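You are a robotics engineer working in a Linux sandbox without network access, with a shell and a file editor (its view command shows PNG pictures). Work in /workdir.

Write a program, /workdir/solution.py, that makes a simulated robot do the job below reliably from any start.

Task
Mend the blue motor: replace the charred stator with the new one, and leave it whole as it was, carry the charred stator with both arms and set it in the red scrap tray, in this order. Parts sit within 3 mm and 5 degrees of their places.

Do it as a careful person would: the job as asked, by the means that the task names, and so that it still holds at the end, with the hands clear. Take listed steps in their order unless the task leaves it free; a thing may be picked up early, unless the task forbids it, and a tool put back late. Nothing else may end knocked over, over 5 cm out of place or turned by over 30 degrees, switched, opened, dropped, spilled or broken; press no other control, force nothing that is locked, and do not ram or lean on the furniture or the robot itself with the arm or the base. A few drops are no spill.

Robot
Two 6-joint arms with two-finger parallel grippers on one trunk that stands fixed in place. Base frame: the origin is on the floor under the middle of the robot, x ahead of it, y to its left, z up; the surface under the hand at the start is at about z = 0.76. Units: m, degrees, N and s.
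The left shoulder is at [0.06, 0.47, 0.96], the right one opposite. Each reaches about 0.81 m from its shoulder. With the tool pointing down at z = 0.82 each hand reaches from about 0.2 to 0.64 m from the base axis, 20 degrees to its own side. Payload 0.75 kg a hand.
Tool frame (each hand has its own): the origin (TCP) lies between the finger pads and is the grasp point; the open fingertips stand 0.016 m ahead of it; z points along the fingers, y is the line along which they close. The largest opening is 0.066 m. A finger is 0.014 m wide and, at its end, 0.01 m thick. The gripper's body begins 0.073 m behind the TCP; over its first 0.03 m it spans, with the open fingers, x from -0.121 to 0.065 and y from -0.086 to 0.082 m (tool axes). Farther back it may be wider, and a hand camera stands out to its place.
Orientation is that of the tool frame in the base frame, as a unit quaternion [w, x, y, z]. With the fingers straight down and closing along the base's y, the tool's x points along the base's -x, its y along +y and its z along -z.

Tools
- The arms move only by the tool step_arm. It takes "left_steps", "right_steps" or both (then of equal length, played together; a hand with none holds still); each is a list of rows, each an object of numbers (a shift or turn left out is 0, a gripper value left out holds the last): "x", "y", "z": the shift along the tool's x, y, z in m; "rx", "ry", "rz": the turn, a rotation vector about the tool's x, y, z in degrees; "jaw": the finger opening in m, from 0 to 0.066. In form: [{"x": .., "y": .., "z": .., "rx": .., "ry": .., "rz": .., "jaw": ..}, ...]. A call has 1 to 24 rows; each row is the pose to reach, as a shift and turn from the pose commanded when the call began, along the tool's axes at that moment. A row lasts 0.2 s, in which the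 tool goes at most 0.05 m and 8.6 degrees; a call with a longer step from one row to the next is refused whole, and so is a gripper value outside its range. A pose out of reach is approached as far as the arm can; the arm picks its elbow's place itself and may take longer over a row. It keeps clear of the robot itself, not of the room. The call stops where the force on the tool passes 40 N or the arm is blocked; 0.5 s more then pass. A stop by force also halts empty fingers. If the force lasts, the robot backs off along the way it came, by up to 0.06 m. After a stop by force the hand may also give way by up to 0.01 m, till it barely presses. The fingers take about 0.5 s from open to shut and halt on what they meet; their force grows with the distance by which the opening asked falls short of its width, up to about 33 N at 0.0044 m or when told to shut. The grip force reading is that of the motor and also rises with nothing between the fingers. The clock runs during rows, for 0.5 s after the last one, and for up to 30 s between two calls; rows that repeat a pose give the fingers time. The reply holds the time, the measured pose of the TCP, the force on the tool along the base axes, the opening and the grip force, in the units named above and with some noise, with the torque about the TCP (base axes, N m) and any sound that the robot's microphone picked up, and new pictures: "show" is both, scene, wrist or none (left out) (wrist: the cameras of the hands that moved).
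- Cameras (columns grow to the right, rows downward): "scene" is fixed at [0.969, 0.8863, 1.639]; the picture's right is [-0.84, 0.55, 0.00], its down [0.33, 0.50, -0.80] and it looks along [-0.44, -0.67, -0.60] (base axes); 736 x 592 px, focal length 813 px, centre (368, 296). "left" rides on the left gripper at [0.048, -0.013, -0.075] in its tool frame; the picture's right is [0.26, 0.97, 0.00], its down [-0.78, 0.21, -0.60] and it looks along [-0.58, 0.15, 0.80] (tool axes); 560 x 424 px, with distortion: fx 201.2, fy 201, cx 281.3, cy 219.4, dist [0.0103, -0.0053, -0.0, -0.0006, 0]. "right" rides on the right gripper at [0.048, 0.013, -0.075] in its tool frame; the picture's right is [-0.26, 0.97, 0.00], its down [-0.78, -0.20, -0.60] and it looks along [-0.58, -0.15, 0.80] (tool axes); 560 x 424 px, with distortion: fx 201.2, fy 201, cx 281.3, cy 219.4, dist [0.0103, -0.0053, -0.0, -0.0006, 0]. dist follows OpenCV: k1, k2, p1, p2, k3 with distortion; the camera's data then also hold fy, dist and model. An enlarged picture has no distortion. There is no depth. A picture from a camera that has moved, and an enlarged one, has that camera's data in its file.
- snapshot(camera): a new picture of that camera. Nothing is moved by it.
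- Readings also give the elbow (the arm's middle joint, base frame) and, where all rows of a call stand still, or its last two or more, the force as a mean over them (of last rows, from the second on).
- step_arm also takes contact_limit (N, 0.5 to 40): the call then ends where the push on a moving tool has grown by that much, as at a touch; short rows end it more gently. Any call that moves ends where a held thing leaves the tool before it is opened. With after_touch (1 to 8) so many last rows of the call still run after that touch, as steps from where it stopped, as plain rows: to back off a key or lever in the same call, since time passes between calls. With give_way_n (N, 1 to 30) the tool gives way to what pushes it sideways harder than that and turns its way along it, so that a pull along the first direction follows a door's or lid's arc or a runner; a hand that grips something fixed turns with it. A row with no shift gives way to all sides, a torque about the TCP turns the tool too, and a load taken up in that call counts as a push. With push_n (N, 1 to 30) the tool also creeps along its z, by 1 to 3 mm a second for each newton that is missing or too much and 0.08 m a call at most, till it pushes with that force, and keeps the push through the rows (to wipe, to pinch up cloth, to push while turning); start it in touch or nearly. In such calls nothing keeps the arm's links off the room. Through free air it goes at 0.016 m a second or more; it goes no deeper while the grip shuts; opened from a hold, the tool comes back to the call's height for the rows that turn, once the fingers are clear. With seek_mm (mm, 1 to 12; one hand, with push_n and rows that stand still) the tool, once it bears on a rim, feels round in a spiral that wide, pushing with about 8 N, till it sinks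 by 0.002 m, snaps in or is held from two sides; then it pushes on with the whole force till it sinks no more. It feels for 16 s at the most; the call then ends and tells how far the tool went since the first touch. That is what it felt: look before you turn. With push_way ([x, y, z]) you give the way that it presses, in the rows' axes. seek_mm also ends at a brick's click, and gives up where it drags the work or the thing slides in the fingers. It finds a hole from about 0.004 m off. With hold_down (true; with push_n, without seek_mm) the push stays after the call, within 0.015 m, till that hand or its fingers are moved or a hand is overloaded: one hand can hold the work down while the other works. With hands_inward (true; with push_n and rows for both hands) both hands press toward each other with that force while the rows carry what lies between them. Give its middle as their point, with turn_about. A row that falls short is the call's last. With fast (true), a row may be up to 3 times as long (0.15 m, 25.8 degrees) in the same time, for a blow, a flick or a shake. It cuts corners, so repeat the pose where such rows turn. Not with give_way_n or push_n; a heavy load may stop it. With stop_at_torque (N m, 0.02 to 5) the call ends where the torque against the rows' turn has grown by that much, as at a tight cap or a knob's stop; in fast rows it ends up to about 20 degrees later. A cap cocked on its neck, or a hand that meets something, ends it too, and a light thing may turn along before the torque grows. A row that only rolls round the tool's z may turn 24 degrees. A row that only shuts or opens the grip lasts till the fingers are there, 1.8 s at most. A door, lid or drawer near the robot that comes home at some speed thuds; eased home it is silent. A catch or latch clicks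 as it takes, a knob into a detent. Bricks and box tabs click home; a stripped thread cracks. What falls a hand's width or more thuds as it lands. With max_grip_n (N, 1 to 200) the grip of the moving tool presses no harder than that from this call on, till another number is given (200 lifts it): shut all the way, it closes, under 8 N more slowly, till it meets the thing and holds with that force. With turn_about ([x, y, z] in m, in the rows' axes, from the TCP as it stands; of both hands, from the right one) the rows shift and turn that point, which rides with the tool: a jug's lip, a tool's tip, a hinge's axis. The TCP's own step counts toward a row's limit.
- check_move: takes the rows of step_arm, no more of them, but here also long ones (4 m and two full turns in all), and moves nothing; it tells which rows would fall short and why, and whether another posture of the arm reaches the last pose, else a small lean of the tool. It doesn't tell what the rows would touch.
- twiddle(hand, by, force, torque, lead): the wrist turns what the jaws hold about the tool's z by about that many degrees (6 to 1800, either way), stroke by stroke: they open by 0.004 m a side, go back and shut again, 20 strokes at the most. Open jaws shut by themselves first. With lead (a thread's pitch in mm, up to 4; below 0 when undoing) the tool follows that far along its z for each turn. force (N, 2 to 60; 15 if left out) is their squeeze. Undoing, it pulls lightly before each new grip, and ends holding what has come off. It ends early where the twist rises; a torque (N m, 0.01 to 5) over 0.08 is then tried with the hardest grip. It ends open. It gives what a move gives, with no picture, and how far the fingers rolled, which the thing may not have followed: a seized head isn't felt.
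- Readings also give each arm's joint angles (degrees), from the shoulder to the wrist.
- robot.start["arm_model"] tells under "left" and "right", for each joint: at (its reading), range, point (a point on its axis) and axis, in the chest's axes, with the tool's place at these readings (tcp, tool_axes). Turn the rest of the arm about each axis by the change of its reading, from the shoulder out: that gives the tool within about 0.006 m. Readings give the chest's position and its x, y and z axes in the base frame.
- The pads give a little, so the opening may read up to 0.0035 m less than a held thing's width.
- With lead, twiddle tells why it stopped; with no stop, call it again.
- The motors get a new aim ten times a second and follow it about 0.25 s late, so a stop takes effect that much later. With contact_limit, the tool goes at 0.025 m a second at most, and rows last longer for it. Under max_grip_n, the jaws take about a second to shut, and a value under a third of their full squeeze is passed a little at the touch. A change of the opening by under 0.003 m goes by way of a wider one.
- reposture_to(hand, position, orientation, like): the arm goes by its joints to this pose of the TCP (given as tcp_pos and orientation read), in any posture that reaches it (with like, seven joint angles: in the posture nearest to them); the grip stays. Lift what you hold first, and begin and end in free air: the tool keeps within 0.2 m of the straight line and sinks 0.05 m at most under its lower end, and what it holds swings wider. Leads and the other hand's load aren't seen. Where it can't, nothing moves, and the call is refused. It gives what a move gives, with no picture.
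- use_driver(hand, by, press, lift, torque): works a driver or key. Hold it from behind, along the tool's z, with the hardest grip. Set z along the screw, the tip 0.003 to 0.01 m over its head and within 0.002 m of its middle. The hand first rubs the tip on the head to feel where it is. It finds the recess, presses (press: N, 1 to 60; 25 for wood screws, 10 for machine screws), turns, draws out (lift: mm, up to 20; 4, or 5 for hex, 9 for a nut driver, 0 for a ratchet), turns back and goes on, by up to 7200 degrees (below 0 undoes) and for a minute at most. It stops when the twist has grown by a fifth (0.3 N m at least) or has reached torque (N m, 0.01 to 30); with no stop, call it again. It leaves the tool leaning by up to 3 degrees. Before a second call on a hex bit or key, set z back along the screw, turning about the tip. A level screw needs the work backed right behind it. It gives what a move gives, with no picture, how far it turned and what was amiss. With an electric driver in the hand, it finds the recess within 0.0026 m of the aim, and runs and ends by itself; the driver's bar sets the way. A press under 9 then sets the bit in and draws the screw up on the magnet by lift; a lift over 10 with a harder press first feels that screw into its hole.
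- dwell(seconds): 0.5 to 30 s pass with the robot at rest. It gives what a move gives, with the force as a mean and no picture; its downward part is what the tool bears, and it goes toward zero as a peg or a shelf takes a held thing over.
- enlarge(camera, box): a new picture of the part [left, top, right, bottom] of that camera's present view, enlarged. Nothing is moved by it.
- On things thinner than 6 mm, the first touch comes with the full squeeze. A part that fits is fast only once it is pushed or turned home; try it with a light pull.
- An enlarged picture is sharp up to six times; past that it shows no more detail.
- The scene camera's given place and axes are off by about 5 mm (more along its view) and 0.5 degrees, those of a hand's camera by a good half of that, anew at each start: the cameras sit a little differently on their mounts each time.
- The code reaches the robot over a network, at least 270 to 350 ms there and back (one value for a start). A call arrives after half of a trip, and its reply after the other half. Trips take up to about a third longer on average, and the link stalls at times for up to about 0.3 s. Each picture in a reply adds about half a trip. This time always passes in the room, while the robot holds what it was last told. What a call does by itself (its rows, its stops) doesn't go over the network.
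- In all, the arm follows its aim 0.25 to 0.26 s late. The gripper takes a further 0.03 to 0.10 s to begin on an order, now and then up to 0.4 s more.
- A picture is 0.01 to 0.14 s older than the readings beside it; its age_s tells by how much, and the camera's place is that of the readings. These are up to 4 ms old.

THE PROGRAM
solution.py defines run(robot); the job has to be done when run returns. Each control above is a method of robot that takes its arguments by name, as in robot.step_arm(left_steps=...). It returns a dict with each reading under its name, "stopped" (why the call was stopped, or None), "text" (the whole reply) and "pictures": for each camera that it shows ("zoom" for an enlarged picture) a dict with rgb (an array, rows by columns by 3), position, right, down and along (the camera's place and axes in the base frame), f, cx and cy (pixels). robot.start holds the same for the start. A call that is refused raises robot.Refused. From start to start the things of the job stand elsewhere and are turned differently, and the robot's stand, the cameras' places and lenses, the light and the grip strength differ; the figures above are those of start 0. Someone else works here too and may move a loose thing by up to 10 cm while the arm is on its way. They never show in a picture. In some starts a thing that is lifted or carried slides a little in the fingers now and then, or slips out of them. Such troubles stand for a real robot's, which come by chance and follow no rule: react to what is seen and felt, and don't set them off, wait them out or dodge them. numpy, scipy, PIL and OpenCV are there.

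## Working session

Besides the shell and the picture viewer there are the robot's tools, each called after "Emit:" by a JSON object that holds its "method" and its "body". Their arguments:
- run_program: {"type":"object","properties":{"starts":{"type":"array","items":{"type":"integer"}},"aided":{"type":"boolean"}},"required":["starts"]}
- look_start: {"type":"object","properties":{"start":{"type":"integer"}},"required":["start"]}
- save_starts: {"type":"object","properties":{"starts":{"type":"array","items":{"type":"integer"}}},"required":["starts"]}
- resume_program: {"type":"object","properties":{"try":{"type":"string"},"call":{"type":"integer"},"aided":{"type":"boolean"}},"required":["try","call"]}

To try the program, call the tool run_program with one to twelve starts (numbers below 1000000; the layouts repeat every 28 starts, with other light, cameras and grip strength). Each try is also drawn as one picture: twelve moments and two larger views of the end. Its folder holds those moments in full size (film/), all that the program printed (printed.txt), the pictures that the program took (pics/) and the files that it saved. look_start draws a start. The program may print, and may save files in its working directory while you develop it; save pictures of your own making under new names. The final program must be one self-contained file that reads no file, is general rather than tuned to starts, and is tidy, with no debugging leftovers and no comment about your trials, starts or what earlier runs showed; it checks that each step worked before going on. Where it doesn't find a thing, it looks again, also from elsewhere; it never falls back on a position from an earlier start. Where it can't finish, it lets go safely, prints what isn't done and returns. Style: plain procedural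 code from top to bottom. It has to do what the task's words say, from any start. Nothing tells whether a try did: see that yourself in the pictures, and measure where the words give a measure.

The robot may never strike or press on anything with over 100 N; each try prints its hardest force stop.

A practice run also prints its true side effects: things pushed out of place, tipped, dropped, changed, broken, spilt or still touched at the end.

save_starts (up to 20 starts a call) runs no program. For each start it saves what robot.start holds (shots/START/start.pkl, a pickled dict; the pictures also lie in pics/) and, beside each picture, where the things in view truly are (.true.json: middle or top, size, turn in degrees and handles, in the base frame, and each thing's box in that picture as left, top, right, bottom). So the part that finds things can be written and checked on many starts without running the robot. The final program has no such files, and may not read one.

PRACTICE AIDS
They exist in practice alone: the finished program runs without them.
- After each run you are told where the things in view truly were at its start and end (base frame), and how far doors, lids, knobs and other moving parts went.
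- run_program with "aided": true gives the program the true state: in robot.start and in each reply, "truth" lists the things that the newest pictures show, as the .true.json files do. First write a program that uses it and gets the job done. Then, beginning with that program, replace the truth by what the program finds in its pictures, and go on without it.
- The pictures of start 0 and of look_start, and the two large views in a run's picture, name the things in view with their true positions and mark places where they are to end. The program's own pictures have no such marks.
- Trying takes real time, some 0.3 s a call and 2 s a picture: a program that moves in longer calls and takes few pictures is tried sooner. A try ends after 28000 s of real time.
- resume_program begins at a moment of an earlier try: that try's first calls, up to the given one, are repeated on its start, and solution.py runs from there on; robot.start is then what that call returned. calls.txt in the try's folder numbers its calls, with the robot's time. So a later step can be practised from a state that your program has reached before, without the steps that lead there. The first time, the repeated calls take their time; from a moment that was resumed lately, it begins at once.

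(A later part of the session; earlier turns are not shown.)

Emit:
{"method": "run_program", "body": {"starts": [0,1,2,4,5,6,7,10,13,14,19,23], "aided": true}}

```text
start 0: the program ran to its end; ended at 34 s after 16 calls; force stops 0; side effects: mf new is still touched; picture: runs/024_start0/film.png
truly, at the start (base frame, m): blue fan bottom cover middle [0.511, -0.281, 0.778], turned -90.0 degrees; new stator middle [0.509, 0.032, 0.853], turned -55.0 degrees; blue fan top cover middle [0.511, -0.281, 0.818], turned -90.0 degrees; charred stator middle [0.511, -0.281, 0.837], turned -90.0 degrees; scrap top [0.544, 0.28, 0.764], turned -85.0 degrees; stator rest middle [0.509, 0.032, 0.775], turned -55.0 degrees; red scrap tray middle [0.544, 0.28, 0.777], turned -85.0 degrees; grey fan top cover middle [0.758, -0.378, 0.833], turned 130.0 degrees; wire brush middle [0.685, 0.17, 0.78], turned 87.0 degrees; grey fan stator middle [0.758, -0.378, 0.853], turned 130.0 degrees; grey fan bottom cover middle [0.758, -0.378, 0.794], turned 130.0 degrees; tare key middle [0.704, -0.142, 0.781], slid to -0.0 (shut 0.0, open 0.002)
truly, at the end (base frame, m): blue fan bottom cover middle [0.511, -0.281, 0.778], turned -90.0 degrees; new stator middle [0.567, 0.002, 0.956], turned -58.0 degrees; blue fan top cover middle [0.511, -0.281, 0.818], turned -90.0 degrees; charred stator middle [0.511, -0.281, 0.837], turned -90.0 degrees; scrap top [0.544, 0.28, 0.764], turned -85.0 degrees; stator rest middle [0.503, 0.034, 0.775], turned -55.0 degrees; tare key middle [0.704, -0.142, 0.781], slid to -0.0 (shut 0.0, open 0.002); wire brush middle [0.685, 0.17, 0.78], turned 87.0 degrees; paint brush middle [0.75, 0.13, 0.768], turned 98.0 degrees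; fan canopy middle [0.835, -0.067, 0.785], turned 90.0 degrees; red scrap tray middle [0.544, 0.28, 0.777], turned -85.0 degrees; wire scale middle [0.794, -0.175, 0.777], turned 70.0 degrees; steel scale pan middle [0.86, -0.204, 0.816], turned 90.0 degrees; steel mesh middle [0.92, 0.05, 0.762], turned 90.0 degrees; turn counter middle [0.941, -0.108, 0.827], turned to 0.0 degrees (shut 0.0, open 360.0); bunch of burnt copper wire middle [0.966, -0.109, 0.879], turned 90.0 degrees
truly, parts that move: tare key slides from 0 (shut) to 2 (open) mm: -0 at the start, -0 to -0 on the way, -0 at the end; turn counter turns from 0 (shut) to 360 (open) degrees: 0 at the start, 0 to 0 on the way, 0 at the end
mount left 0.9736842105263158 [ 0.0019  0.0019 -0.0007]
mount right 1.0 [ 0.0012 -0.0006 -0.0008]
   V 1 t=9.6 left 0.75 0.90 [0.5062 0.0178 0.7834] lean [-0.4  1.2]
   V 2 t=9.6 right 0.61 0.58 [0.4978 0.0459 0.7795] lean [ 1.2 -0.7]
   V 3 t=12.9 left 0.72 0.88 [0.5029 0.022  0.7825] lean [ 0.1 -0.2]
   V 4 t=12.9 right 0.73 0.49 [0.5003 0.0431 0.7799] lean [-0.3  0.1]
at shaft l t=18.0 p=[0.5047 0.0202 0.9153] a=[-51.7  -0.2   0.2] F=[2.9, -2.2, 1.6] o=0.0403 g=0 lag=[-1  0 -2] w=[0.1, 8.6, 0.1]
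[0.5041 0.0206 0.9172]
at shaft r t=18.0 p=[0.5004 0.0441 0.867 ] a=[-75.6   0.4  -0. ] F=[-2.5, -4.3, 1.9] o=0.0397 g=0 lag=[-2  2  5] w=[0.4, -27.7, 0.6]
[0.5    0.0437 0.8688]
GRIP 33.6 33.1
UP l r=0.628 z=0.9528 q=[-45.4  29.1  82.4  19.3] qlag=[0.1 2.2 0.7 0.4] tau=[0.7 6.7 3.4 0.8] F=[  3.7  -2.8 -11.1] |F|=12 lag=[ 3 -2 31]
UP r r=0.675 z=0.9040 q=[ 49.7  41.7  85.2 -19.4] qlag=[0.1 2.9 0.2 0.7] tau=[-0.1  7.8  2.   1.4] F=[  8.8  10.8 -13.1] |F|=19 lag=[ 2  2 38]
     T new stator [0.505, 0.034, 0.891] y-56.0 t1
U2 l r=0.628 z=0.9532 q=[-45.4  29.1  82.3  19.4] qlag=[0.1 2.2 0.6 0.5] tau=[0.6 6.3 3.4 0.9] F=[  3.   -1.9 -10.5] |F|=11 lag=[ 3 -2 30]
U2 r r=0.674 z=0.9049 q=[ 49.7  41.6  85.2 -19.3] qlag=[0.1 2.8 0.2 0.8] tau=[0.4 7.4 2.7 1.4] F=[  5.4   7.6 -12.2] |F|=15 lag=[ 2  3 37]
     T new stator [0.505, 0.033, 0.891] y-56.0 t1
OUT l r=0.694 z=0.9781 q=[-43.9  40.9  57.8  29.9] qlag=[-0.2 -0.2  0.9  0.4] tau=[-0.4  2.3  3.9  2.1] F=[-10.3   9.4  -4.1] |F|=15 lag=[5 0 5]
OUT r r=0.691 z=0.9237 q=[ 44.   42.4  80.  -16. ] qlag=[-0.1  0.5  1.   1.2] tau=[-0.3  3.   4.1  1.3] F=[-7.9 -8.6 -3.9] |F|=12 lag=[ 3  4 18]
     T new stator [0.564, -0.001, 0.91] y-58.0 t0
U3 l r=0.695 z=1.0230 q=[-43.5  41.   48.2  40.7] qlag=[0.2 0.7 1.4 0.4] tau=[-0.   6.3  6.1  3. ] F=[ -9.1   8.7 -10.5] |F|=16 lag=[ 1 -3 20]
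U3 r r=0.695 z=0.9691 q=[43.9 38.6 77.  -8.7] qlag=[-0.2  2.3  0.4  0.5] tau=[-0.1  5.4  3.2  1.1] F=[ 1.2  0.8 -8.3] |F|=8 lag=[-1  2 33]
     T new stator [0.567, 0.002, 0.956] y-58.0 t0

start 1: the program ran to its end; ended at 33 s after 14 calls; force stops 0; side effects: mf new is still touched; picture: runs/024_start1/film.png
truly, at the start (base frame, m): blue fan bottom cover middle [0.521, -0.183, 0.778], turned -88.0 degrees; new stator middle [0.529, 0.028, 0.853], turned -81.0 degrees; blue fan top cover middle [0.521, -0.183, 0.818], turned -88.0 degrees; charred stator middle [0.521, -0.183, 0.837], turned -88.0 degrees; scrap top [0.508, 0.23, 0.764], turned -91.0 degrees; stator rest middle [0.529, 0.028, 0.775], turned -81.0 degrees; red scrap tray middle [0.508, 0.23, 0.777], turned -91.0 degrees; wire brush middle [0.685, 0.17, 0.78], turned 87.0 degrees; tare key middle [0.704, -0.142, 0.781], slid to -0.0 (shut 0.0, open 0.002)
truly, at the end (base frame, m): blue fan bottom cover middle [0.521, -0.183, 0.778], turned -88.0 degrees; new stator middle [0.572, 0.002, 0.953], turned -79.0 degrees; blue fan top cover middle [0.521, -0.183, 0.818], turned -88.0 degrees; charred stator middle [0.521, -0.183, 0.837], turned -88.0 degrees; scrap top [0.508, 0.23, 0.764], turned -91.0 degrees; stator rest middle [0.523, 0.029, 0.775], turned -81.0 degrees; tare key middle [0.704, -0.142, 0.781], slid to -0.0 (shut 0.0, open 0.002); wire brush middle [0.685, 0.17, 0.78], turned 87.0 degrees; paint brush middle [0.75, 0.13, 0.768], turned 98.0 degrees; red scrap tray middle [0.508, 0.23, 0.777], turned -91.0 degrees; fan canopy middle [0.835, -0.067, 0.785], turned 90.0 degrees; wire scale middle [0.794, -0.175, 0.777], turned 70.0 degrees;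 steel scale pan middle [0.86, -0.204, 0.816], turned 90.0 degrees; steel mesh middle [0.92, 0.05, 0.762], turned 90.0 degrees; turn counter middle [0.941, -0.108, 0.827], turned to 0.0 degrees (shut 0.0, open 360.0); bunch of burnt copper wire middle [0.966, -0.109, 0.879], turned 90.0 degrees
truly, parts that move: tare key slides from 0 (shut) to 2 (open) mm: -0 at the start, -0 to -0 on the way, -0 at the end; turn counter turns from 0 (shut) to 360 (open) degrees: 0 at the start, 0 to 0 on the way, 0 at the end
mount left 0.9991732824005579 [-0.0021  0.0027  0.0056]
mount right 0.993421052631579 [-0.002   0.0026  0.0063]
   V 1 t=9.8 left 0.76 0.96 [0.5329 0.0295 0.7796] lean [1.1 0.7]
   V 2 t=9.8 right 0.76 0.67 [0.5421 0.0158 0.7797] lean [0.8 0.4]
   V 3 t=13.7 left 0.74 0.91 [0.5328 0.0327 0.7804] lean [0.3 0.1]
   V 4 t=13.7 right 0.81 0.68 [0.5428 0.0183 0.7807] lean [ 0.1 -0.4]
at shaft l t=17.0 p=[0.5341 0.0328 0.9145] a=[-52.6  -0.8  -0.8] F=[-6.6, 6.3, 0.0] o=0.0402 g=0 lag=[3 0 0] w=[1.0, 11.1, 0.9]
[0.5345 0.032  0.9151]
at shaft r t=17.0 p=[0.5423 0.0178 0.8691] a=[-75.9   0.    0.1] F=[-6.5, -6.6, 3.3] o=0.0399 g=0 lag=[1 2 1] w=[-0.5, -25.7, 1.1]
[0.5432 0.018  0.8695]
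GRIP 31.7 32.4
UP l r=0.641 z=0.9233 q=[-42.9  34.4  77.5  21.9] qlag=[-0.4  4.5  1.   0.8] tau=[-0.8 13.   6.1  1.3] F=[  6.8  -8.  -21.4] |F|=24 lag=[ 8  0 61]
UP r r=0.683 z=0.8775 q=[ 45.9  45.8  81.5 -17.8] qlag=[ 0.5  5.3 -0.1  0.1] tau=[ 0.6 12.3  2.6  2.1] F=[ 17.   18.7 -21.5] |F|=33 lag=[ 7 -1 63]
     T new stator [0.524, 0.029, 0.862] y-78.0 t1
U2 l r=0.641 z=0.9241 q=[-42.9  34.4  77.5  21.9] qlag=[-0.4  4.5  1.   0.8] tau=[ 0.1 11.7  3.9  0.4] F=[ 12.1 -11.2 -19.3] |F|=25 lag=[ 8  0 60]
U2 r r=0.683 z=0.8779 q=[ 45.9  45.8  81.5 -17.7] qlag=[ 0.5  5.3 -0.1  0.2] tau=[ 0.4 12.2  2.4  2. ] F=[ 17.2  18.7 -21.4] |F|=33 lag=[ 7 -1 63]
     T new stator [0.524, 0.029, 0.862] y-78.0 t1
OUT l r=0.692 z=0.9732 q=[-42.2  41.   58.3  29.9] qlag=[-0.3  0.2  0.9  0.5] tau=[-0.6  3.8  4.8  2.5] F=[-9.6  8.  -5.6] |F|=14 lag=[ 6  1 11]
OUT r r=0.695 z=0.9269 q=[ 41.5  42.7  78.9 -15.3] qlag=[0.1 0.4 0.8 0.8] tau=[-0.1  2.3  3.6  1. ] F=[-8.1 -7.8 -3.1] |F|=12 lag=[ 4  1 14]
     T new stator [0.57, 0.0, 0.911] y-80.0 t1
U3 l r=0.694 z=1.0152 q=[-42.   41.2  49.1  40.5] qlag=[-0.1  1.2  1.8  0.3] tau=[-0.8  7.4  6.3  2.7] F=[ -7.7   5.3 -11.7] |F|=15 lag=[ 3 -1 29]
U3 r r=0.698 z=0.9693 q=[41.6 39.1 75.9 -7.5] qlag=[0.2 2.3 0.3 0.7] tau=[0.5 5.  3.  1.2] F=[ 0.4  1.4 -7.3] |F|=7 lag=[ 2 -2 31]
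     T new stator [0.572, 0.002, 0.953] y-79.0 t0

start 2: the program ran to its end; ended at 33 s after 14 calls; force stops 0; side effects: mf new is still touched; picture: runs/024_start2/film.png
truly, at the start (base frame, m): blue fan bottom cover middle [0.478, -0.226, 0.778], turned -97.0 degrees; new stator middle [0.502, 0.013, 0.853], turned -82.0 degrees; blue fan top cover middle [0.478, -0.226, 0.818], turned -97.0 degrees; charred stator middle [0.478, -0.226, 0.837], turned -97.0 degrees; scrap top [0.528, 0.29, 0.764], turned -88.0 degrees; stator rest middle [0.502, 0.013, 0.775], turned -82.0 degrees; grey fan top cover middle [0.758, -0.378, 0.833], turned 130.0 degrees; red scrap tray middle [0.528, 0.29, 0.777], turned -88.0 degrees; tare key middle [0.704, -0.142, 0.781], slid to -0.0 (shut 0.0, open 0.002); grey fan stator middle [0.758, -0.378, 0.853], turned 130.0 degrees; grey fan bottom cover middle [0.758, -0.378, 0.794], turned 130.0 degrees; notebook middle [0.79, -0.341, 0.768], turned 50.0 degrees; wire brush middle [0.685, 0.17, 0.78], turned 87.0 degrees
truly, at the end (base frame, m): blue fan bottom cover middle [0.478, -0.226, 0.778], turned -97.0 degrees; new stator middle [0.569, 0.0, 0.951], turned -79.0 degrees; blue fan top cover middle [0.478, -0.226, 0.818], turned -97.0 degrees; charred stator middle [0.478, -0.226, 0.837], turned -97.0 degrees; scrap top [0.528, 0.29, 0.764], turned -88.0 degrees; stator rest middle [0.498, 0.014, 0.775], turned -82.0 degrees; tare key middle [0.704, -0.142, 0.781], slid to -0.0 (shut 0.0, open 0.002); wire brush middle [0.685, 0.17, 0.78], turned 87.0 degrees; paint brush middle [0.75, 0.13, 0.768], turned 98.0 degrees; fan canopy middle [0.835, -0.067, 0.785], turned 90.0 degrees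; red scrap tray middle [0.528, 0.29, 0.777], turned -88.0 degrees; wire scale middle [0.794, -0.175, 0.777], turned 70.0 degrees; steel scale pan middle [0.86, -0.204, 0.816], turned 90.0 degrees; steel mesh middle [0.92, 0.05, 0.762], turned 90.0 degrees; turn counter middle [0.941, -0.108, 0.827], turned to 0.0 degrees (shut 0.0, open 360.0); bunch of burnt copper wire middle [0.966, -0.109, 0.879], turned 90.0 degrees
truly, parts that move: tare key slides from 0 (shut) to 2 (open) mm: -0 at the start, -0 to -0 on the way, -0 at the end; turn counter turns from 0 (shut) to 360 (open) degrees: 0 at the start, 0 to 0 on the way, 0 at the end
mount left 1.0 [ 0.0007 -0.0034 -0.0054]
mount right 0.9984931102708766 [-0.0009 -0.0019 -0.0001]
   V 1 t=9.6 left 0.75 0.89 [0.494  0.0061 0.7785] lean [2.9 2.7]
   V 2 t=9.6 right 0.65 0.68 [0.4988 0.0147 0.7927] lean [ 0.4 -3. ]
   V 3 t=13.2 left 0.78 0.81 [0.5019 0.0125 0.7784] lean [ 0.1 -0.1]
   V 4 t=13.2 right 0.77 0.66 [0.4985 0.0096 0.7913] lean [-0.5 -0. ]
at shaft l t=16.6 p=[0.5032 0.0108 0.9118] a=[-51.8  -2.1  -2. ] F=[-6.4, 6.5, 0.6] o=0.04 g=0 lag=[ 2 -1 -1] w=[1.3, 10.3, 3.7]
[0.5029 0.0114 0.913 ]
at shaft r t=16.6 p=[0.4984 0.0117 0.8805] a=[-76.3   0.2   0.3] F=[-5.0, -5.8, 2.3] o=0.04 g=0 lag=[ 0 -1 -2] w=[-0.5, -35.0, 2.4]
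[0.4979 0.0099 0.88  ]
GRIP 33.2 33.1
UP l r=0.636 z=0.9472 q=[-46.4  31.   79.9  20.5] qlag=[-0.4  2.2  1.1  0.3] tau=[-1.   7.4  4.   1. ] F=[  1.5  -3.9 -12.1] |F|=13 lag=[ 7  0 34]
UP r r=0.648 z=0.9153 q=[ 47.9  37.2  93.8 -26.4] qlag=[0.3 2.6 0.2 0.5] tau=[0.6 7.5 3.5 1.8] F=[  3.2   5.  -12.5] |F|=14 lag=[ 4  0 33]
     T new stator [0.498, 0.013, 0.888] y-81.0 t1
U2 l r=0.636 z=0.9477 q=[-46.4  31.   79.9  20.6] qlag=[-0.4  2.2  1.1  0.4] tau=[-0.4  7.   3.7  0.9] F=[  2.4  -3.6 -11.5] |F|=12 lag=[ 7  0 33]
U2 r r=0.649 z=0.9157 q=[ 48.   37.2  93.8 -26.3] qlag=[0.4 2.6 0.2 0.6] tau=[0.4 7.8 3.5 2. ] F=[  3.8   5.4 -12.8] |F|=14 lag=[ 4  0 33]
     T new stator [0.498, 0.013, 0.889] y-81.0 t1
OUT l r=0.694 z=0.9692 q=[-43.   41.6  57.7  30.1] qlag=[-0.3  0.1  1.2  0.3] tau=[-0.6  4.2  5.6  2.8] F=[-11.7  10.1  -6.5] |F|=17 lag=[ 7  1 12]
OUT r r=0.686 z=0.9378 q=[ 42.8  40.9  82.7 -20.5] qlag=[0.1 0.2 1.  0.7] tau=[-0.1  2.   3.2  0.8] F=[-7.3 -7.1 -3. ] |F|=11 lag=[ 4  2 11]
     T new stator [0.567, -0.002, 0.911] y-79.0 t1
U3 l r=0.696 z=1.0100 q=[-42.7  42.   48.3  40.8] qlag=[-0.   1.3  1.8  0.2] tau=[-0.4  7.2  5.9  2.5] F=[ -6.1   5.1 -11.4] |F|=14 lag=[ 3 -1 31]
U3 r r=0.689 z=0.9780 q=[ 42.9  37.1  79.9 -12.9] qlag=[0.2 2.1 0.5 0.3] tau=[0.4 5.5 3.3 1.2] F=[ 0.8  1.4 -8.4] |F|=9 lag=[ 1 -1 30]
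     T new stator [0.569, 0.0, 0.951] y-79.0 t1

start 4: the program ran to its end; ended at 31 s after 14 calls; force stops 0; side effects: mf new is still touched; picture: runs/024_start4/film.png
truly, at the start (base frame, m): blue fan bottom cover middle [0.502, -0.203, 0.778], turned -94.0 degrees; new stator middle [0.524, 0.006, 0.853], turned -78.0 degrees; blue fan top cover middle [0.502, -0.203, 0.818], turned -94.0 degrees; charred stator middle [0.502, -0.203, 0.837], turned -94.0 degrees; scrap top [0.528, 0.239, 0.764], turned -78.0 degrees; stator rest middle [0.524, 0.006, 0.775], turned -78.0 degrees; red scrap tray middle [0.528, 0.239, 0.777], turned -78.0 degrees; wire brush middle [0.685, 0.17, 0.78], turned 87.0 degrees
truly, at the end (base frame, m): blue fan bottom cover middle [0.502, -0.203, 0.778], turned -94.0 degrees; new stator middle [0.574, -0.001, 0.957], turned -78.0 degrees; blue fan top cover middle [0.502, -0.203, 0.818], turned -94.0 degrees; charred stator middle [0.502, -0.203, 0.837], turned -94.0 degrees; scrap top [0.528, 0.239, 0.764], turned -78.0 degrees; stator rest middle [0.521, 0.005, 0.775], turned -78.0 degrees; tare key middle [0.704, -0.142, 0.781], slid to -0.0 (shut 0.0, open 0.002); wire brush middle [0.685, 0.17, 0.78], turned 87.0 degrees; paint brush middle [0.75, 0.13, 0.768], turned 98.0 degrees; red scrap tray middle [0.528, 0.239, 0.777], turned -78.0 degrees; fan canopy middle [0.835, -0.067, 0.785], turned 90.0 degrees; wire scale middle [0.794, -0.175, 0.777], turned 70.0 degrees; steel scale pan middle [0.86, -0.204, 0.816], turned 90.0 degrees; steel mesh middle [0.92, 0.05, 0.762], turned 90.0 degrees; turn counter middle [0.942, -0.107, 0.827], turned to 0.0 degrees (shut 0.0, open 360.0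); bunch of burnt copper wire middle [0.966, -0.109, 0.879], turned 90.0 degrees
truly, parts that move: tare key slides from 0 (shut) to 2 (open) mm: -0 at the start, -0 to -0 on the way, -0 at the end; turn counter turns from 0 (shut) to 360 (open) degrees: 0 at the start, 0 to 0 on the way, 0 at the end
mount left 0.993421052631579 [-0.0008 -0.0012 -0.0012]
mount right 1.0 [-0.0006 -0.0021 -0.0017]
   V 1 t=9.4 left 0.74 0.81 [0.5312 0.0055 0.785 ] lean [-0.7  0.6]
   V 2 t=9.4 right 0.75 0.58 [ 0.5326 -0.005   0.7758] lean [0.5 1.8]
   V 3 t=12.7 left 0.67 0.81 [0.5291 0.0075 0.7846] lean [ 0.1 -0.1]
   V 4 t=12.7 right 0.78 0.48 [ 0.5325 -0.0004  0.7777] lean [-0.1 -0.4]
at shaft l t=15.9 p=[0.5287 0.0054 0.9184] a=[-53.7   0.1  -0.3] F=[-7.5, 7.2, -0.3] o=0.0402 g=0 lag=[ 5  0 -2] w=[-0.1, 9.8, 0.2]
[0.5301 0.0063 0.9193]
at shaft r t=15.9 p=[ 0.5329 -0.0006  0.8659] a=[-75.7  -0.2  -0.3] F=[-7.2, -5.8, 3.0] o=0.0398 g=0 lag=[3 0 0] w=[0.0, -27.9, -1.0]
[ 0.5326 -0.0007  0.8664]
GRIP 33.7 33.0
UP l r=0.658 z=0.9288 q=[-44.9  36.5  74.2  20.2] qlag=[-0.4  4.2  1.1  0.5] tau=[ 0.2 11.5  5.4  1.2] F=[  6.8  -6.4 -18.5] |F|=21 lag=[ 8  0 58]
UP r r=0.663 z=0.8762 q=[ 45.   42.7  87.6 -20. ] qlag=[ 0.4  5.  -0.   0.2] tau=[ 0.6 12.1  3.1  2.2] F=[ 13.8  15.2 -21.5] |F|=30 lag=[ 7  0 60]
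     T new stator [0.521, 0.005, 0.864] y-78.0 t1
U2 l r=0.658 z=0.9293 q=[-44.9  36.5  74.1  20.2] qlag=[-0.4  4.2  1.   0.5] tau=[-0.8 11.1  4.6  0.9] F=[  7.3  -9.1 -17.9] |F|=21 lag=[ 7  0 57]
U2 r r=0.663 z=0.8768 q=[ 45.   42.7  87.6 -19.9] qlag=[ 0.4  5.  -0.   0.3] tau=[ 0.4 12.3  3.1  2.2] F=[ 14.6  15.7 -21.9] |F|=31 lag=[ 7  0 59]
     T new stator [0.521, 0.005, 0.864] y-78.0 t1
OUT l r=0.698 z=0.9755 q=[-42.5  41.   59.   26.7] qlag=[-0.3  0.2  0.9  0.4] tau=[-0.5  3.5  5.2  2.7] F=[-12.2  10.7  -5.7] |F|=17 lag=[ 6  2 11]
OUT r r=0.694 z=0.9227 q=[ 41.7  42.9  78.9 -14.8] qlag=[0.1 0.3 0.8 0.8] tau=[-0.2  2.3  4.   1.1] F=[-9.8 -9.5 -3. ] |F|=14 lag=[ 4  1 13]
     T new stator [0.571, -0.003, 0.91] y-79.0 t1
U3 l r=0.699 z=1.0220 q=[-42.4  41.   49.3  37.9] qlag=[-0.2  1.2  0.8  1. ] tau=[0.2 8.  7.8 3.8] F=[-11.9  11.2 -13.4] |F|=21 lag=[ 3  1 24]
U3 r r=0.697 z=0.9695 q=[41.7 38.8 76.1 -7.1] qlag=[0.1 1.8 0.4 0.5] tau=[0.2 4.1 2.6 1. ] F=[ 0.3  0.6 -6. ] |F|=6 lag=[ 2 -1 26]
     T new stator [0.574, -0.001, 0.957] y-78.0 t1

start 5: the program ran to its end; ended at 31 s after 14 calls; force stops 0; side effects: mf new is still touched; picture: runs/024_start5/film.png
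truly, at the start (base frame, m): blue fan bottom cover middle [0.517, -0.2, 0.778], turned -95.0 degrees; new stator middle [0.549, 0.01, 0.853], turned -93.0 degrees; blue fan top cover middle [0.517, -0.2, 0.818], turned -95.0 degrees; charred stator middle [0.517, -0.2, 0.837], turned -95.0 degrees; scrap top [0.58, 0.22, 0.764], turned -95.0 degrees; stator rest middle [0.549, 0.01, 0.775], turned -93.0 degrees; red scrap tray middle [0.58, 0.22, 0.777], turned -95.0 degrees; black cone middle [0.51, -0.88, 0.778], turned -90.0 degrees; cone holder middle [0.54, -0.88, 0.768], turned 0.0 degrees; sample former set middle [0.59, -0.785, 0.823], turned -90.0 degrees; brass thumb nut middle [0.57, -0.88, 0.783], turned -90.0 degrees
truly, at the end (base frame, m): blue fan bottom cover middle [0.517, -0.2, 0.778], turned -95.0 degrees; new stator middle [0.573, 0.001, 0.945], turned -101.0 degrees; blue fan top cover middle [0.517, -0.2, 0.818], turned -95.0 degrees; charred stator middle [0.517, -0.2, 0.837], turned -95.0 degrees; scrap top [0.58, 0.22, 0.764], turned -95.0 degrees; stator rest middle [0.547, 0.011, 0.775], turned -93.0 degrees; wire brush middle [0.735, 0.12, 0.78], turned 87.0 degrees; red scrap tray middle [0.58, 0.22, 0.777], turned -95.0 degrees; paint brush middle [0.8, 0.08, 0.768], turned 98.0 degrees; tare key middle [0.754, -0.192, 0.781], slid to -0.0 (shut 0.0, open 0.002); fan canopy middle [0.885, -0.117, 0.785], turned 90.0 degrees; wire scale middle [0.844, -0.225, 0.777], turned 70.0 degrees; woven basket middle [0.948, 0.175, 0.809], turned 90.0 degrees; steel mesh middle [0.97, 0.0, 0.762], turned 90.0 degrees
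truly, parts that move: tare key slides from 0 (shut) to 2 (open) mm: -0 at the start, -0 to -0 on the way, -0 at the end
mount left 0.9473684210526315 [ 0.0017  0.0039 -0.005 ]
mount right 0.906197400469529 [ 0.0031  0.0013 -0.0019]
   V 1 t=10.8 left 0.74 0.82 [0.5505 0.0155 0.7767] lean [-1.3 -2. ]
   V 2 t=10.8 right 0.69 0.50 [ 0.554  -0.0016  0.7668] lean [2.8 1.7]
   V 3 t=14.1 left 0.77 0.78 [0.5474 0.0103 0.7772] lean [ 0.1 -0.3]
   V 4 t=14.1 right 0.66 0.53 [0.559  0.0023 0.7693] lean [0.1 0.2]
at shaft l t=17.1 p=[0.5485 0.0097 0.912 ] a=[-55.    1.5   1.2] F=[-7.2, 7.4, 0.6] o=0.04 g=0 lag=[ 2 -2 -1] w=[-0.1, 11.0, -3.2]
[0.5484 0.0089 0.912 ]
at shaft r t=17.1 p=[0.5593 0.0031 0.857 ] a=[-76.1   0.2   0.1] F=[-5.6, -6.1, 2.9] o=0.04 g=0 lag=[ 3  5 14] w=[0.1, -22.6, 0.7]
[0.5594 0.003  0.8583]
GRIP 23.1 23.4
UP l r=0.666 z=0.9153 q=[-43.4  39.4  71.   21.8] qlag=[-0.1  4.4  1.7  0.5] tau=[-0.2 12.7  5.9  1.4] F=[  7.3  -7.3 -20.2] |F|=23 lag=[ 8 -4 65]
UP r r=0.684 z=0.8594 q=[ 44.   47.4  79.8 -14.3] qlag=[ 0.4  6.3  0.8 -0.2] tau=[ 0.4 12.7  3.5  2.1] F=[ 15.3  15.5 -22.1] |F|=31 lag=[11  3 81]
     T new stator [0.544, 0.012, 0.856] y-98.0 t1
U2 l r=0.666 z=0.9159 q=[-43.4  39.4  70.9  21.8] qlag=[-0.1  4.4  1.6  0.4] tau=[-0.1 11.9  5.3  1.1] F=[  8.2  -8.  -18.8] |F|=22 lag=[ 7 -4 65]
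U2 r r=0.684 z=0.8599 q=[ 44.   47.4  79.8 -14.2] qlag=[ 0.4  6.3  0.8 -0.1] tau=[-0.1 12.8  3.6  2.2] F=[ 15.8  15.  -22.3] |F|=31 lag=[11  3 81]
     T new stator [0.544, 0.012, 0.857] y-98.0 t1
OUT l r=0.690 z=0.9620 q=[-42.7  40.5  61.8  25.9] qlag=[-0.   0.4  1.5  0.6] tau=[-0.3  6.1  6.9  3.2] F=[-11.6  10.2  -9.1] |F|=18 lag=[ 5 -4 19]
OUT r r=0.696 z=0.9059 q=[ 42.   44.7  77.2 -12.4] qlag=[0.2 2.  1.2 0.2] tau=[0.6 4.1 3.4 1.3] F=[-3.8 -2.2 -5.7] |F|=7 lag=[ 7  2 35]
     T new stator [0.569, 0.003, 0.902] y-101.0 t2
U3 l r=0.695 z=1.0048 q=[-42.4  40.7  52.5  36.2] qlag=[0.3 2.1 1.2 0.5] tau=[-0.6  6.8  4.9  1.8] F=[ -2.6   1.3 -10.3] |F|=11 lag=[-1 -3 36]
U3 r r=0.699 z=0.9494 q=[42.  40.7 74.7 -4.6] qlag=[0.2 3.3 1.4 0. ] tau=[-0.6  6.1  3.8  1.5] F=[ 1.5  0.1 -9. ] |F|=9 lag=[ 4  1 52]
     T new stator [0.573, 0.001, 0.945] y-101.0 t1

start 6: the program ran to its end; ended at 32 s after 14 calls; force stops 0; side effects: mf new is still touched; picture: runs/024_start6/film.png
truly, at the start (base frame, m): blue fan bottom cover middle [0.508, -0.211, 0.778], turned -95.0 degrees; new stator middle [0.51, 0.016, 0.853], turned -128.0 degrees; blue fan top cover middle [0.508, -0.211, 0.818], turned -95.0 degrees; charred stator middle [0.508, -0.211, 0.837], turned -95.0 degrees; scrap top [0.547, 0.282, 0.764], turned -91.0 degrees; stator rest middle [0.51, 0.016, 0.775], turned -128.0 degrees; red scrap tray middle [0.547, 0.282, 0.777], turned -91.0 degrees; tare key middle [0.704, -0.142, 0.781], slid to -0.0 (shut 0.0, open 0.002); grey fan top cover middle [0.758, -0.378, 0.833], turned 130.0 degrees; wire brush middle [0.685, 0.17, 0.78], turned 87.0 degrees; grey fan stator middle [0.758, -0.378, 0.853], turned 130.0 degrees; grey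 fan bottom cover middle [0.758, -0.378, 0.794], turned 130.0 degrees
truly, at the end (base frame, m): blue fan bottom cover middle [0.508, -0.211, 0.778], turned -95.0 degrees; new stator middle [0.569, 0.001, 0.954], turned -124.0 degrees; blue fan top cover middle [0.508, -0.211, 0.818], turned -95.0 degrees; charred stator middle [0.508, -0.211, 0.837], turned -95.0 degrees; scrap top [0.547, 0.282, 0.764], turned -91.0 degrees; stator rest middle [0.506, 0.016, 0.775], turned -128.0 degrees; tare key middle [0.704, -0.142, 0.781], slid to -0.0 (shut 0.0, open 0.002); wire brush middle [0.685, 0.17, 0.78], turned 87.0 degrees; paint brush middle [0.75, 0.13, 0.768], turned 98.0 degrees; fan canopy middle [0.835, -0.067, 0.785], turned 90.0 degrees; red scrap tray middle [0.547, 0.282, 0.777], turned -91.0 degrees; wire scale middle [0.794, -0.175, 0.777], turned 70.0 degrees; steel scale pan middle [0.86, -0.204, 0.816], turned 90.0 degrees; steel mesh middle [0.92, 0.05, 0.762], turned 90.0 degrees; turn counter middle [0.941, -0.108, 0.827], turned to 0.0 degrees (shut 0.0, open 360.0); bunch of burnt copper wire middle [0.966, -0.109, 0.879], turned 90.0 degrees
truly, parts that move: tare key slides from 0 (shut) to 2 (open) mm: -0 at the start, -0 to -0 on the way, -0 at the end; turn counter turns from 0 (shut) to 360 (open) degrees: 0 at the start, 0 to 0 on the way, 0 at the end
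mount left 1.0 [-0.0021 -0.0021  0.0008]
mount right 1.0 [ 0.0003  0.0015 -0.0007]
   V 1 t=9.6 left 0.83 0.90 [0.5111 0.0124 0.7873] lean [-2.   0.5]
   V 2 t=9.6 right 0.70 0.61 [0.5109 0.017  0.7862] lean [-2.1 -0.3]
   V 3 t=12.9 left 0.79 0.86 [0.507  0.0151 0.7856] lean [-0.2 -0.2]
   V 4 t=12.9 right 0.72 0.63 [0.5069 0.017  0.7849] lean [0.6 0.1]
at shaft l t=16.2 p=[0.5071 0.014  0.9197] a=[-53.    0.6   0.4] F=[-6.2, 6.7, 1.7] o=0.04 g=0 lag=[ 1 -2 -2] w=[-1.4, 6.4, -0.2]
[0.5073 0.0138 0.9202]
at shaft r t=16.2 p=[0.5083 0.0179 0.8733] a=[-75.9  -0.3  -0.3] F=[-4.4, -4.6, 3.0] o=0.04 g=0 lag=[ 0  2 -1] w=[-0.4, -31.7, -1.0]
[0.5082 0.0175 0.874 ]
GRIP 33.4 33.2
UP l r=0.637 z=0.9550 q=[-45.7  30.   81.7  16.8] qlag=[-0.1  2.2  1.   0.3] tau=[-0.1  6.7  3.4  0.8] F=[  3.   -3.3 -11.1] |F|=12 lag=[ 4 -2 32]
UP r r=0.661 z=0.9083 q=[ 47.7  39.5  89.8 -23.2] qlag=[0.2 2.7 0.2 0.5] tau=[0.4 7.6 3.  1.7] F=[  5.    6.4 -12.5] |F|=15 lag=[ 3  1 34]
     T new stator [0.506, 0.016, 0.888] y-126.0 t1
U2 l r=0.636 z=0.9555 q=[-45.7  29.9  81.7  16.9] qlag=[-0.1  2.1  1.   0.4] tau=[0.4 6.6 3.5 1. ] F=[  3.   -2.7 -10.8] |F|=12 lag=[ 4 -2 32]
U2 r r=0.661 z=0.9088 q=[ 47.7  39.5  89.8 -23.1] qlag=[0.2 2.7 0.2 0.6] tau=[0.5 7.1 2.9 1.7] F=[  4.2   6.3 -11.6] |F|=14 lag=[ 3  0 34]
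     T new stator [0.506, 0.016, 0.889] y-126.0 t1
OUT l r=0.691 z=0.9768 q=[-43.1  39.3  61.8  25.7] qlag=[-0.1  0.1  1.   0.7] tau=[-0.2  3.2  4.7  2.4] F=[-10.4   9.4  -5.2] |F|=15 lag=[ 4 -2 11]
OUT r r=0.691 z=0.9301 q=[ 43.   42.2  80.5 -18.1] qlag=[-0.   0.4  0.6  0.9] tau=[0.8 2.4 3.6 1.1] F=[-8.7 -6.4 -3. ] |F|=11 lag=[ 3  2 13]
     T new stator [0.567, -0.001, 0.91] y-124.0 t1
U3 l r=0.693 z=1.0198 q=[-42.8  39.4  52.5  36.5] qlag=[0.2 1.5 0.8 1.1] tau=[-0.3  7.6  6.9  3.1] F=[ -8.7   7.5 -12.3] |F|=17 lag=[ 1 -2 28]
U3 r r=0.694 z=0.9734 q=[ 42.9  38.2  78.  -10.6] qlag=[-0.1  2.1  0.4  0.4] tau=[-0.5  4.6  2.6  1.1] F=[ 2.3  1.2 -6.5] |F|=7 lag=[ 0  1 29]
     T new stator [0.569, 0.0, 0.953] y-124.0 t0

start 7: the program ran to its end; ended at 33 s after 15 calls; force stops 0; side effects: mf new is still touched; picture: runs/024_start7/film.png
truly, at the start (base frame, m): blue fan bottom cover middle [0.49, -0.181, 0.778], turned -71.0 degrees; new stator middle [0.526, 0.032, 0.853], turned -88.0 degrees; blue fan top cover middle [0.49, -0.181, 0.818], turned -71.0 degrees; charred stator middle [0.49, -0.181, 0.837], turned -71.0 degrees; scrap top [0.52, 0.256, 0.764], turned -95.0 degrees; stator rest middle [0.526, 0.032, 0.775], turned -88.0 degrees; red scrap tray middle [0.52, 0.256, 0.777], turned -95.0 degrees; wire brush middle [0.685, 0.17, 0.78], turned 87.0 degrees
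truly, at the end (base frame, m): blue fan bottom cover middle [0.49, -0.181, 0.778], turned -71.0 degrees; new stator middle [0.569, 0.0, 0.953], turned -92.0 degrees; blue fan top cover middle [0.49, -0.181, 0.818], turned -71.0 degrees; charred stator middle [0.49, -0.181, 0.837], turned -71.0 degrees; scrap top [0.52, 0.256, 0.764], turned -95.0 degrees; stator rest middle [0.519, 0.032, 0.775], turned -88.0 degrees; tare key middle [0.704, -0.142, 0.781], slid to -0.0 (shut 0.0, open 0.002); wire brush middle [0.685, 0.17, 0.78], turned 87.0 degrees; paint brush middle [0.75, 0.13, 0.768], turned 98.0 degrees; red scrap tray middle [0.52, 0.256, 0.777], turned -95.0 degrees; fan canopy middle [0.835, -0.067, 0.785], turned 90.0 degrees; wire scale middle [0.794, -0.175, 0.777], turned 70.0 degrees; steel scale pan middle [0.86, -0.204, 0.816], turned 90.0 degrees; steel mesh middle [0.92, 0.05, 0.762], turned 90.0 degrees; bunch of burnt copper wire middle [0.966, -0.109, 0.879], turned 90.0 degrees; woven basket middle [0.898, 0.225, 0.809], turned 90.0 degrees
truly, parts that move: tare key slides from 0 (shut) to 2 (open) mm: -0 at the start, -0 to -0 on the way, -0 at the end; turn counter turns from 0 (shut) to 360 (open) degrees: 0 at the start, 0 to 0 on the way, 0 at the end
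mount left 0.993421052631579 [ 0.0004 -0.      0.0004]
mount right 1.0 [-0.0007  0.0014 -0.0001]
   V 1 t=9.4 left 0.71 0.86 [0.5277 0.0296 0.7783] lean [1.  1.1]
   V 2 t=9.4 right 0.82 0.66 [0.5174 0.0405 0.7817] lean [-0.6  0.3]
   V 3 t=13.0 left 0.68 0.75 [0.5304 0.0325 0.7791] lean [-0. -0.]
   V 4 t=13.0 right 0.79 0.62 [0.5164 0.0401 0.7816] lean [0.3 0.2]
at shaft l t=17.3 p=[0.5312 0.0305 0.9133] a=[-52.9  -0.9  -0.6] F=[-7.2, 5.8, 0.8] o=0.0402 g=0 lag=[ 3  1 -1] w=[-0.9, 9.5, 2.7]
[0.5313 0.0316 0.9137]
at shaft r t=17.3 p=[0.5181 0.0418 0.8705] a=[-76.   -0.3  -0.1] F=[-6.6, -7.7, 3.0] o=0.0398 g=0 lag=[ 3 -1  0] w=[-0.3, -26.3, -0.4]
[0.5173 0.0408 0.8706]
GRIP 19.9 20.0
UP l r=0.638 z=0.9162 q=[-43.4  34.4  79.1  20.3] qlag=[-0.6  4.8  1.4  0.4] tau=[-0.3 13.   5.3  0.9] F=[  9.8 -10.  -21.9] |F|=26 lag=[10  0 66]
UP r r=0.683 z=0.8735 q=[ 48.6  46.3  81.6 -18.4] qlag=[ 0.7  5.6 -0.   0.2] tau=[ 0.9 13.2  3.5  2.5] F=[ 14.4  18.2 -22.6] |F|=32 lag=[ 9 -1 67]
     T new stator [0.519, 0.033, 0.856] y-89.0 t1
U2 l r=0.638 z=0.9170 q=[-43.4  34.4  79.   20.3] qlag=[-0.6  4.8  1.3  0.4] tau=[ 0.1 12.5  4.6  0.7] F=[ 11.4 -10.7 -20.8] |F|=26 lag=[10  0 65]
U2 r r=0.683 z=0.8742 q=[ 48.5  46.2  81.6 -18.3] qlag=[ 0.6  5.5 -0.   0.3] tau=[ 1.2 13.   3.1  2.3] F=[ 15.   19.9 -22.6] |F|=34 lag=[ 9 -1 67]
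     T new stator [0.519, 0.033, 0.857] y-89.0 t1
OUT l r=0.697 z=0.9702 q=[-42.6  42.   57.1  29.9] qlag=[-0.4  0.5  0.5  0.9] tau=[-1.   3.9  5.2  2.7] F=[-12.3   9.5  -6.1] |F|=17 lag=[ 6  2 12]
OUT r r=0.693 z=0.9271 q=[ 43.8  42.6  79.7 -16.8] qlag=[0.3 0.6 0.7 0.5] tau=[0.6 1.7 3.2 0.9] F=[-8.6 -7.1 -2.1] |F|=11 lag=[ 4  0 14]
     T new stator [0.567, 0.0, 0.909] y-92.0 t0
U3 l r=0.698 z=1.0136 q=[-42.4  42.3  47.4  40.8] qlag=[-0.2  1.6  0.8  1. ] tau=[0.1 7.4 6.3 2.9] F=[ -7.4   6.9 -11.6] |F|=15 lag=[ 4  2 28]
U3 r r=0.695 z=0.9705 q=[43.7 38.6 77.2 -9.2] qlag=[0.2 2.2 0.6 0.1] tau=[0.5 5.2 3.1 1.2] F=[ 0.8  1.7 -7.7] |F|=8 lag=[ 2 -1 31]
     T new stator [0.569, 0.0, 0.953] y-92.0 t1

start 10: the program ran to its end; ended at 32 s after 14 calls; force stops 0; side effects: mf new is still touched; picture: runs/024_start10/film.png
truly, at the start (base frame, m): blue fan bottom cover middle [0.551, -0.234, 0.778], turned -95.0 degrees; new stator middle [0.53, 0.024, 0.853], turned -94.0 degrees; blue fan top cover middle [0.551, -0.234, 0.818], turned -95.0 degrees; charred stator middle [0.551, -0.234, 0.837], turned -95.0 degrees; scrap top [0.592, 0.274, 0.764], turned -88.0 degrees; stator rest middle [0.53, 0.024, 0.775], turned -94.0 degrees; red scrap tray middle [0.592, 0.274, 0.777], turned -88.0 degrees
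truly, at the end (base frame, m): blue fan bottom cover middle [0.551, -0.234, 0.778], turned -95.0 degrees; new stator middle [0.57, 0.002, 0.951], turned -100.0 degrees; blue fan top cover middle [0.551, -0.234, 0.818], turned -95.0 degrees; charred stator middle [0.551, -0.234, 0.837], turned -95.0 degrees; scrap top [0.592, 0.274, 0.764], turned -88.0 degrees; stator rest middle [0.523, 0.024, 0.775], turned -95.0 degrees; tare key middle [0.754, -0.142, 0.781], slid to -0.0 (shut 0.0, open 0.002); wire brush middle [0.735, 0.17, 0.78], turned 87.0 degrees; paint brush middle [0.8, 0.13, 0.768], turned 98.0 degrees; red scrap tray middle [0.592, 0.274, 0.777], turned -88.0 degrees; fan canopy middle [0.885, -0.067, 0.785], turned 90.0 degrees; wire scale middle [0.844, -0.175, 0.777], turned 70.0 degrees; steel scale pan middle [0.91, -0.204, 0.816], turned 90.0 degrees
truly, parts that move: tare key slides from 0 (shut) to 2 (open) mm: -0 at the start, -0 to -0 on the way, -0 at the end; turn counter turns from 0 (shut) to 360 (open) degrees: 0 at the start, 0 to 0 on the way, 0 at the end
mount left 0.993421052631579 [ 0.001  -0.001  -0.0017]
mount right 0.9868421052631579 [ 0.0017  0.0019 -0.0034]
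   V 1 t=9.8 left 0.77 0.82 [0.5291 0.0286 0.7755] lean [-0.3 -1.1]
   V 2 t=9.8 right 0.78 0.69 [0.5388 0.0131 0.7884] lean [ 1.  -3.6]
   V 3 t=13.4 left 0.78 0.82 [0.5286 0.0258 0.776 ] lean [ 0.1 -0. ]
   V 4 t=13.4 right 0.85 0.59 [0.5402 0.0081 0.7878] lean [0.3 0.3]
at shaft l t=16.7 p=[0.5305 0.0251 0.9109] a=[-53.    0.5   0.5] F=[-5.5, 6.9, 1.6] o=0.0401 g=0 lag=[ 2 -1 -1] w=[-0.9, 10.7, -0.4]
[0.5298 0.0249 0.9107]
at shaft r t=16.7 p=[0.5416 0.0087 0.8784] a=[-76.3   0.8   0.4] F=[-5.5, -5.6, 2.8] o=0.04 g=0 lag=[1 1 0] w=[0.1, -29.6, 3.4]
[0.5409 0.0089 0.8769]
GRIP 32.7 33.1
UP l r=0.642 z=0.9176 q=[-43.6  35.   77.7  21. ] qlag=[-0.3  4.4  1.5  0.2] tau=[ 0.  12.2  5.1  0.9] F=[  9.   -8.5 -20.2] |F|=24 lag=[ 8 -2 62]
UP r r=0.676 z=0.8848 q=[ 45.5  44.2  84.7 -21.4] qlag=[0.7 5.2 0.1 0.2] tau=[ 1.  12.2  3.1  2.4] F=[ 14.1  16.5 -20.9] |F|=30 lag=[10 -3 64]
     T new stator [0.523, 0.025, 0.859] y-98.0 t1
U2 l r=0.642 z=0.9181 q=[-43.6  35.   77.7  21. ] qlag=[-0.3  4.4  1.5  0.2] tau=[-0.4 12.6  5.   0.9] F=[  9.6 -10.1 -20.7] |F|=25 lag=[ 8 -2 62]
U2 r r=0.676 z=0.8856 q=[ 45.5  44.2  84.7 -21.3] qlag=[0.7 5.2 0.1 0.3] tau=[ 0.9 13.   3.6  2.6] F=[ 14.3  16.6 -22. ] |F|=31 lag=[10 -3 63]
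     T new stator [0.523, 0.025, 0.86] y-98.0 t1
OUT l r=0.692 z=0.9688 q=[-42.6  40.9  59.3  28.9] qlag=[-0.1  0.3  0.8  0.5] tau=[-0.5  3.5  5.2  2.7] F=[-11.9  10.4  -5.4] |F|=17 lag=[ 4 -1 11]
OUT r r=0.690 z=0.9353 q=[ 41.5  41.5  81.2 -18.7] qlag=[0.4 0.4 0.8 0.9] tau=[1.1 2.8 3.9 1.1] F=[-9.  -6.2 -3.9] |F|=12 lag=[ 7 -2 14]
     T new stator [0.569, 0.001, 0.911] y-100.0 t1
U3 l r=0.694 z=1.0096 q=[-42.3  41.2  50.   39.6] qlag=[0.2 1.7 1.  0.5] tau=[0.  6.9 5.4 2.2] F=[ -4.1   4.  -10.7] |F|=12 lag=[ 0 -2 30]
U3 r r=0.692 z=0.9761 q=[ 41.6  37.7  78.6 -10.9] qlag=[0.5 2.2 0.6 0.7] tau=[0.6 4.8 2.7 1. ] F=[ 1.2  1.8 -7.2] |F|=8 lag=[ 5 -4 33]
     T new stator [0.57, 0.002, 0.951] y-100.0 t1

start 13: the program ran to its end; ended at 32 s after 14 calls; force stops 0; side effects: mf new is still touched; picture: runs/024_start13/film.png
truly, at the start (base frame, m): blue fan bottom cover middle [0.502, -0.195, 0.778], turned -98.0 degrees; new stator middle [0.548, 0.026, 0.853], turned -96.0 degrees; blue fan top cover middle [0.502, -0.195, 0.818], turned -98.0 degrees; charred stator middle [0.502, -0.195, 0.837], turned -98.0 degrees; scrap top [0.548, 0.297, 0.764], turned -90.0 degrees; stator rest middle [0.548, 0.026, 0.775], turned -96.0 degrees; red scrap tray middle [0.548, 0.297, 0.777], turned -90.0 degrees; wire brush middle [0.685, 0.17, 0.78], turned 87.0 degrees
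truly, at the end (base frame, m): blue fan bottom cover middle [0.502, -0.195, 0.778], turned -98.0 degrees; new stator middle [0.57, -0.002, 0.953], turned -101.0 degrees; blue fan top cover middle [0.502, -0.195, 0.818], turned -98.0 degrees; charred stator middle [0.502, -0.195, 0.837], turned -98.0 degrees; scrap top [0.548, 0.297, 0.764], turned -90.0 degrees; stator rest middle [0.542, 0.027, 0.775], turned -96.0 degrees; tare key middle [0.704, -0.142, 0.781], slid to -0.0 (shut 0.0, open 0.002); wire brush middle [0.685, 0.17, 0.78], turned 87.0 degrees; paint brush middle [0.75, 0.13, 0.768], turned 98.0 degrees; fan canopy middle [0.835, -0.067, 0.785], turned 90.0 degrees; wire scale middle [0.794, -0.175, 0.777], turned 70.0 degrees; red scrap tray middle [0.548, 0.297, 0.777], turned -90.0 degrees; steel scale pan middle [0.86, -0.204, 0.816], turned 90.0 degrees; steel mesh middle [0.92, 0.05, 0.762], turned 90.0 degrees; turn counter middle [0.941, -0.108, 0.827], turned to 0.0 degrees (shut 0.0, open 360.0); bunch of burnt copper wire middle [0.966, -0.109, 0.879], turned 90.0 degrees
truly, parts that move: tare key slides from 0 (shut) to 2 (open) mm: -0 at the start, -0 to -0 on the way, -0 at the end; turn counter turns from 0 (shut) to 360 (open) degrees: 0 at the start, 0 to 0 on the way, 0 at the end
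mount left 0.9690154735979281 [-0.0038  0.0007  0.0024]
mount right 0.993421052631579 [ 0.0011  0.0009 -0.0003]
   V 1 t=9.9 left 0.63 0.94 [0.5535 0.0226 0.7847] lean [-0.9  0.7]
   V 2 t=9.9 right 0.64 0.58 [0.5476 0.0314 0.7835] lean [-1.8 -0. ]
   V 3 t=13.7 left 0.69 0.84 [0.5481 0.0261 0.7827] lean [ 0.4 -0.2]
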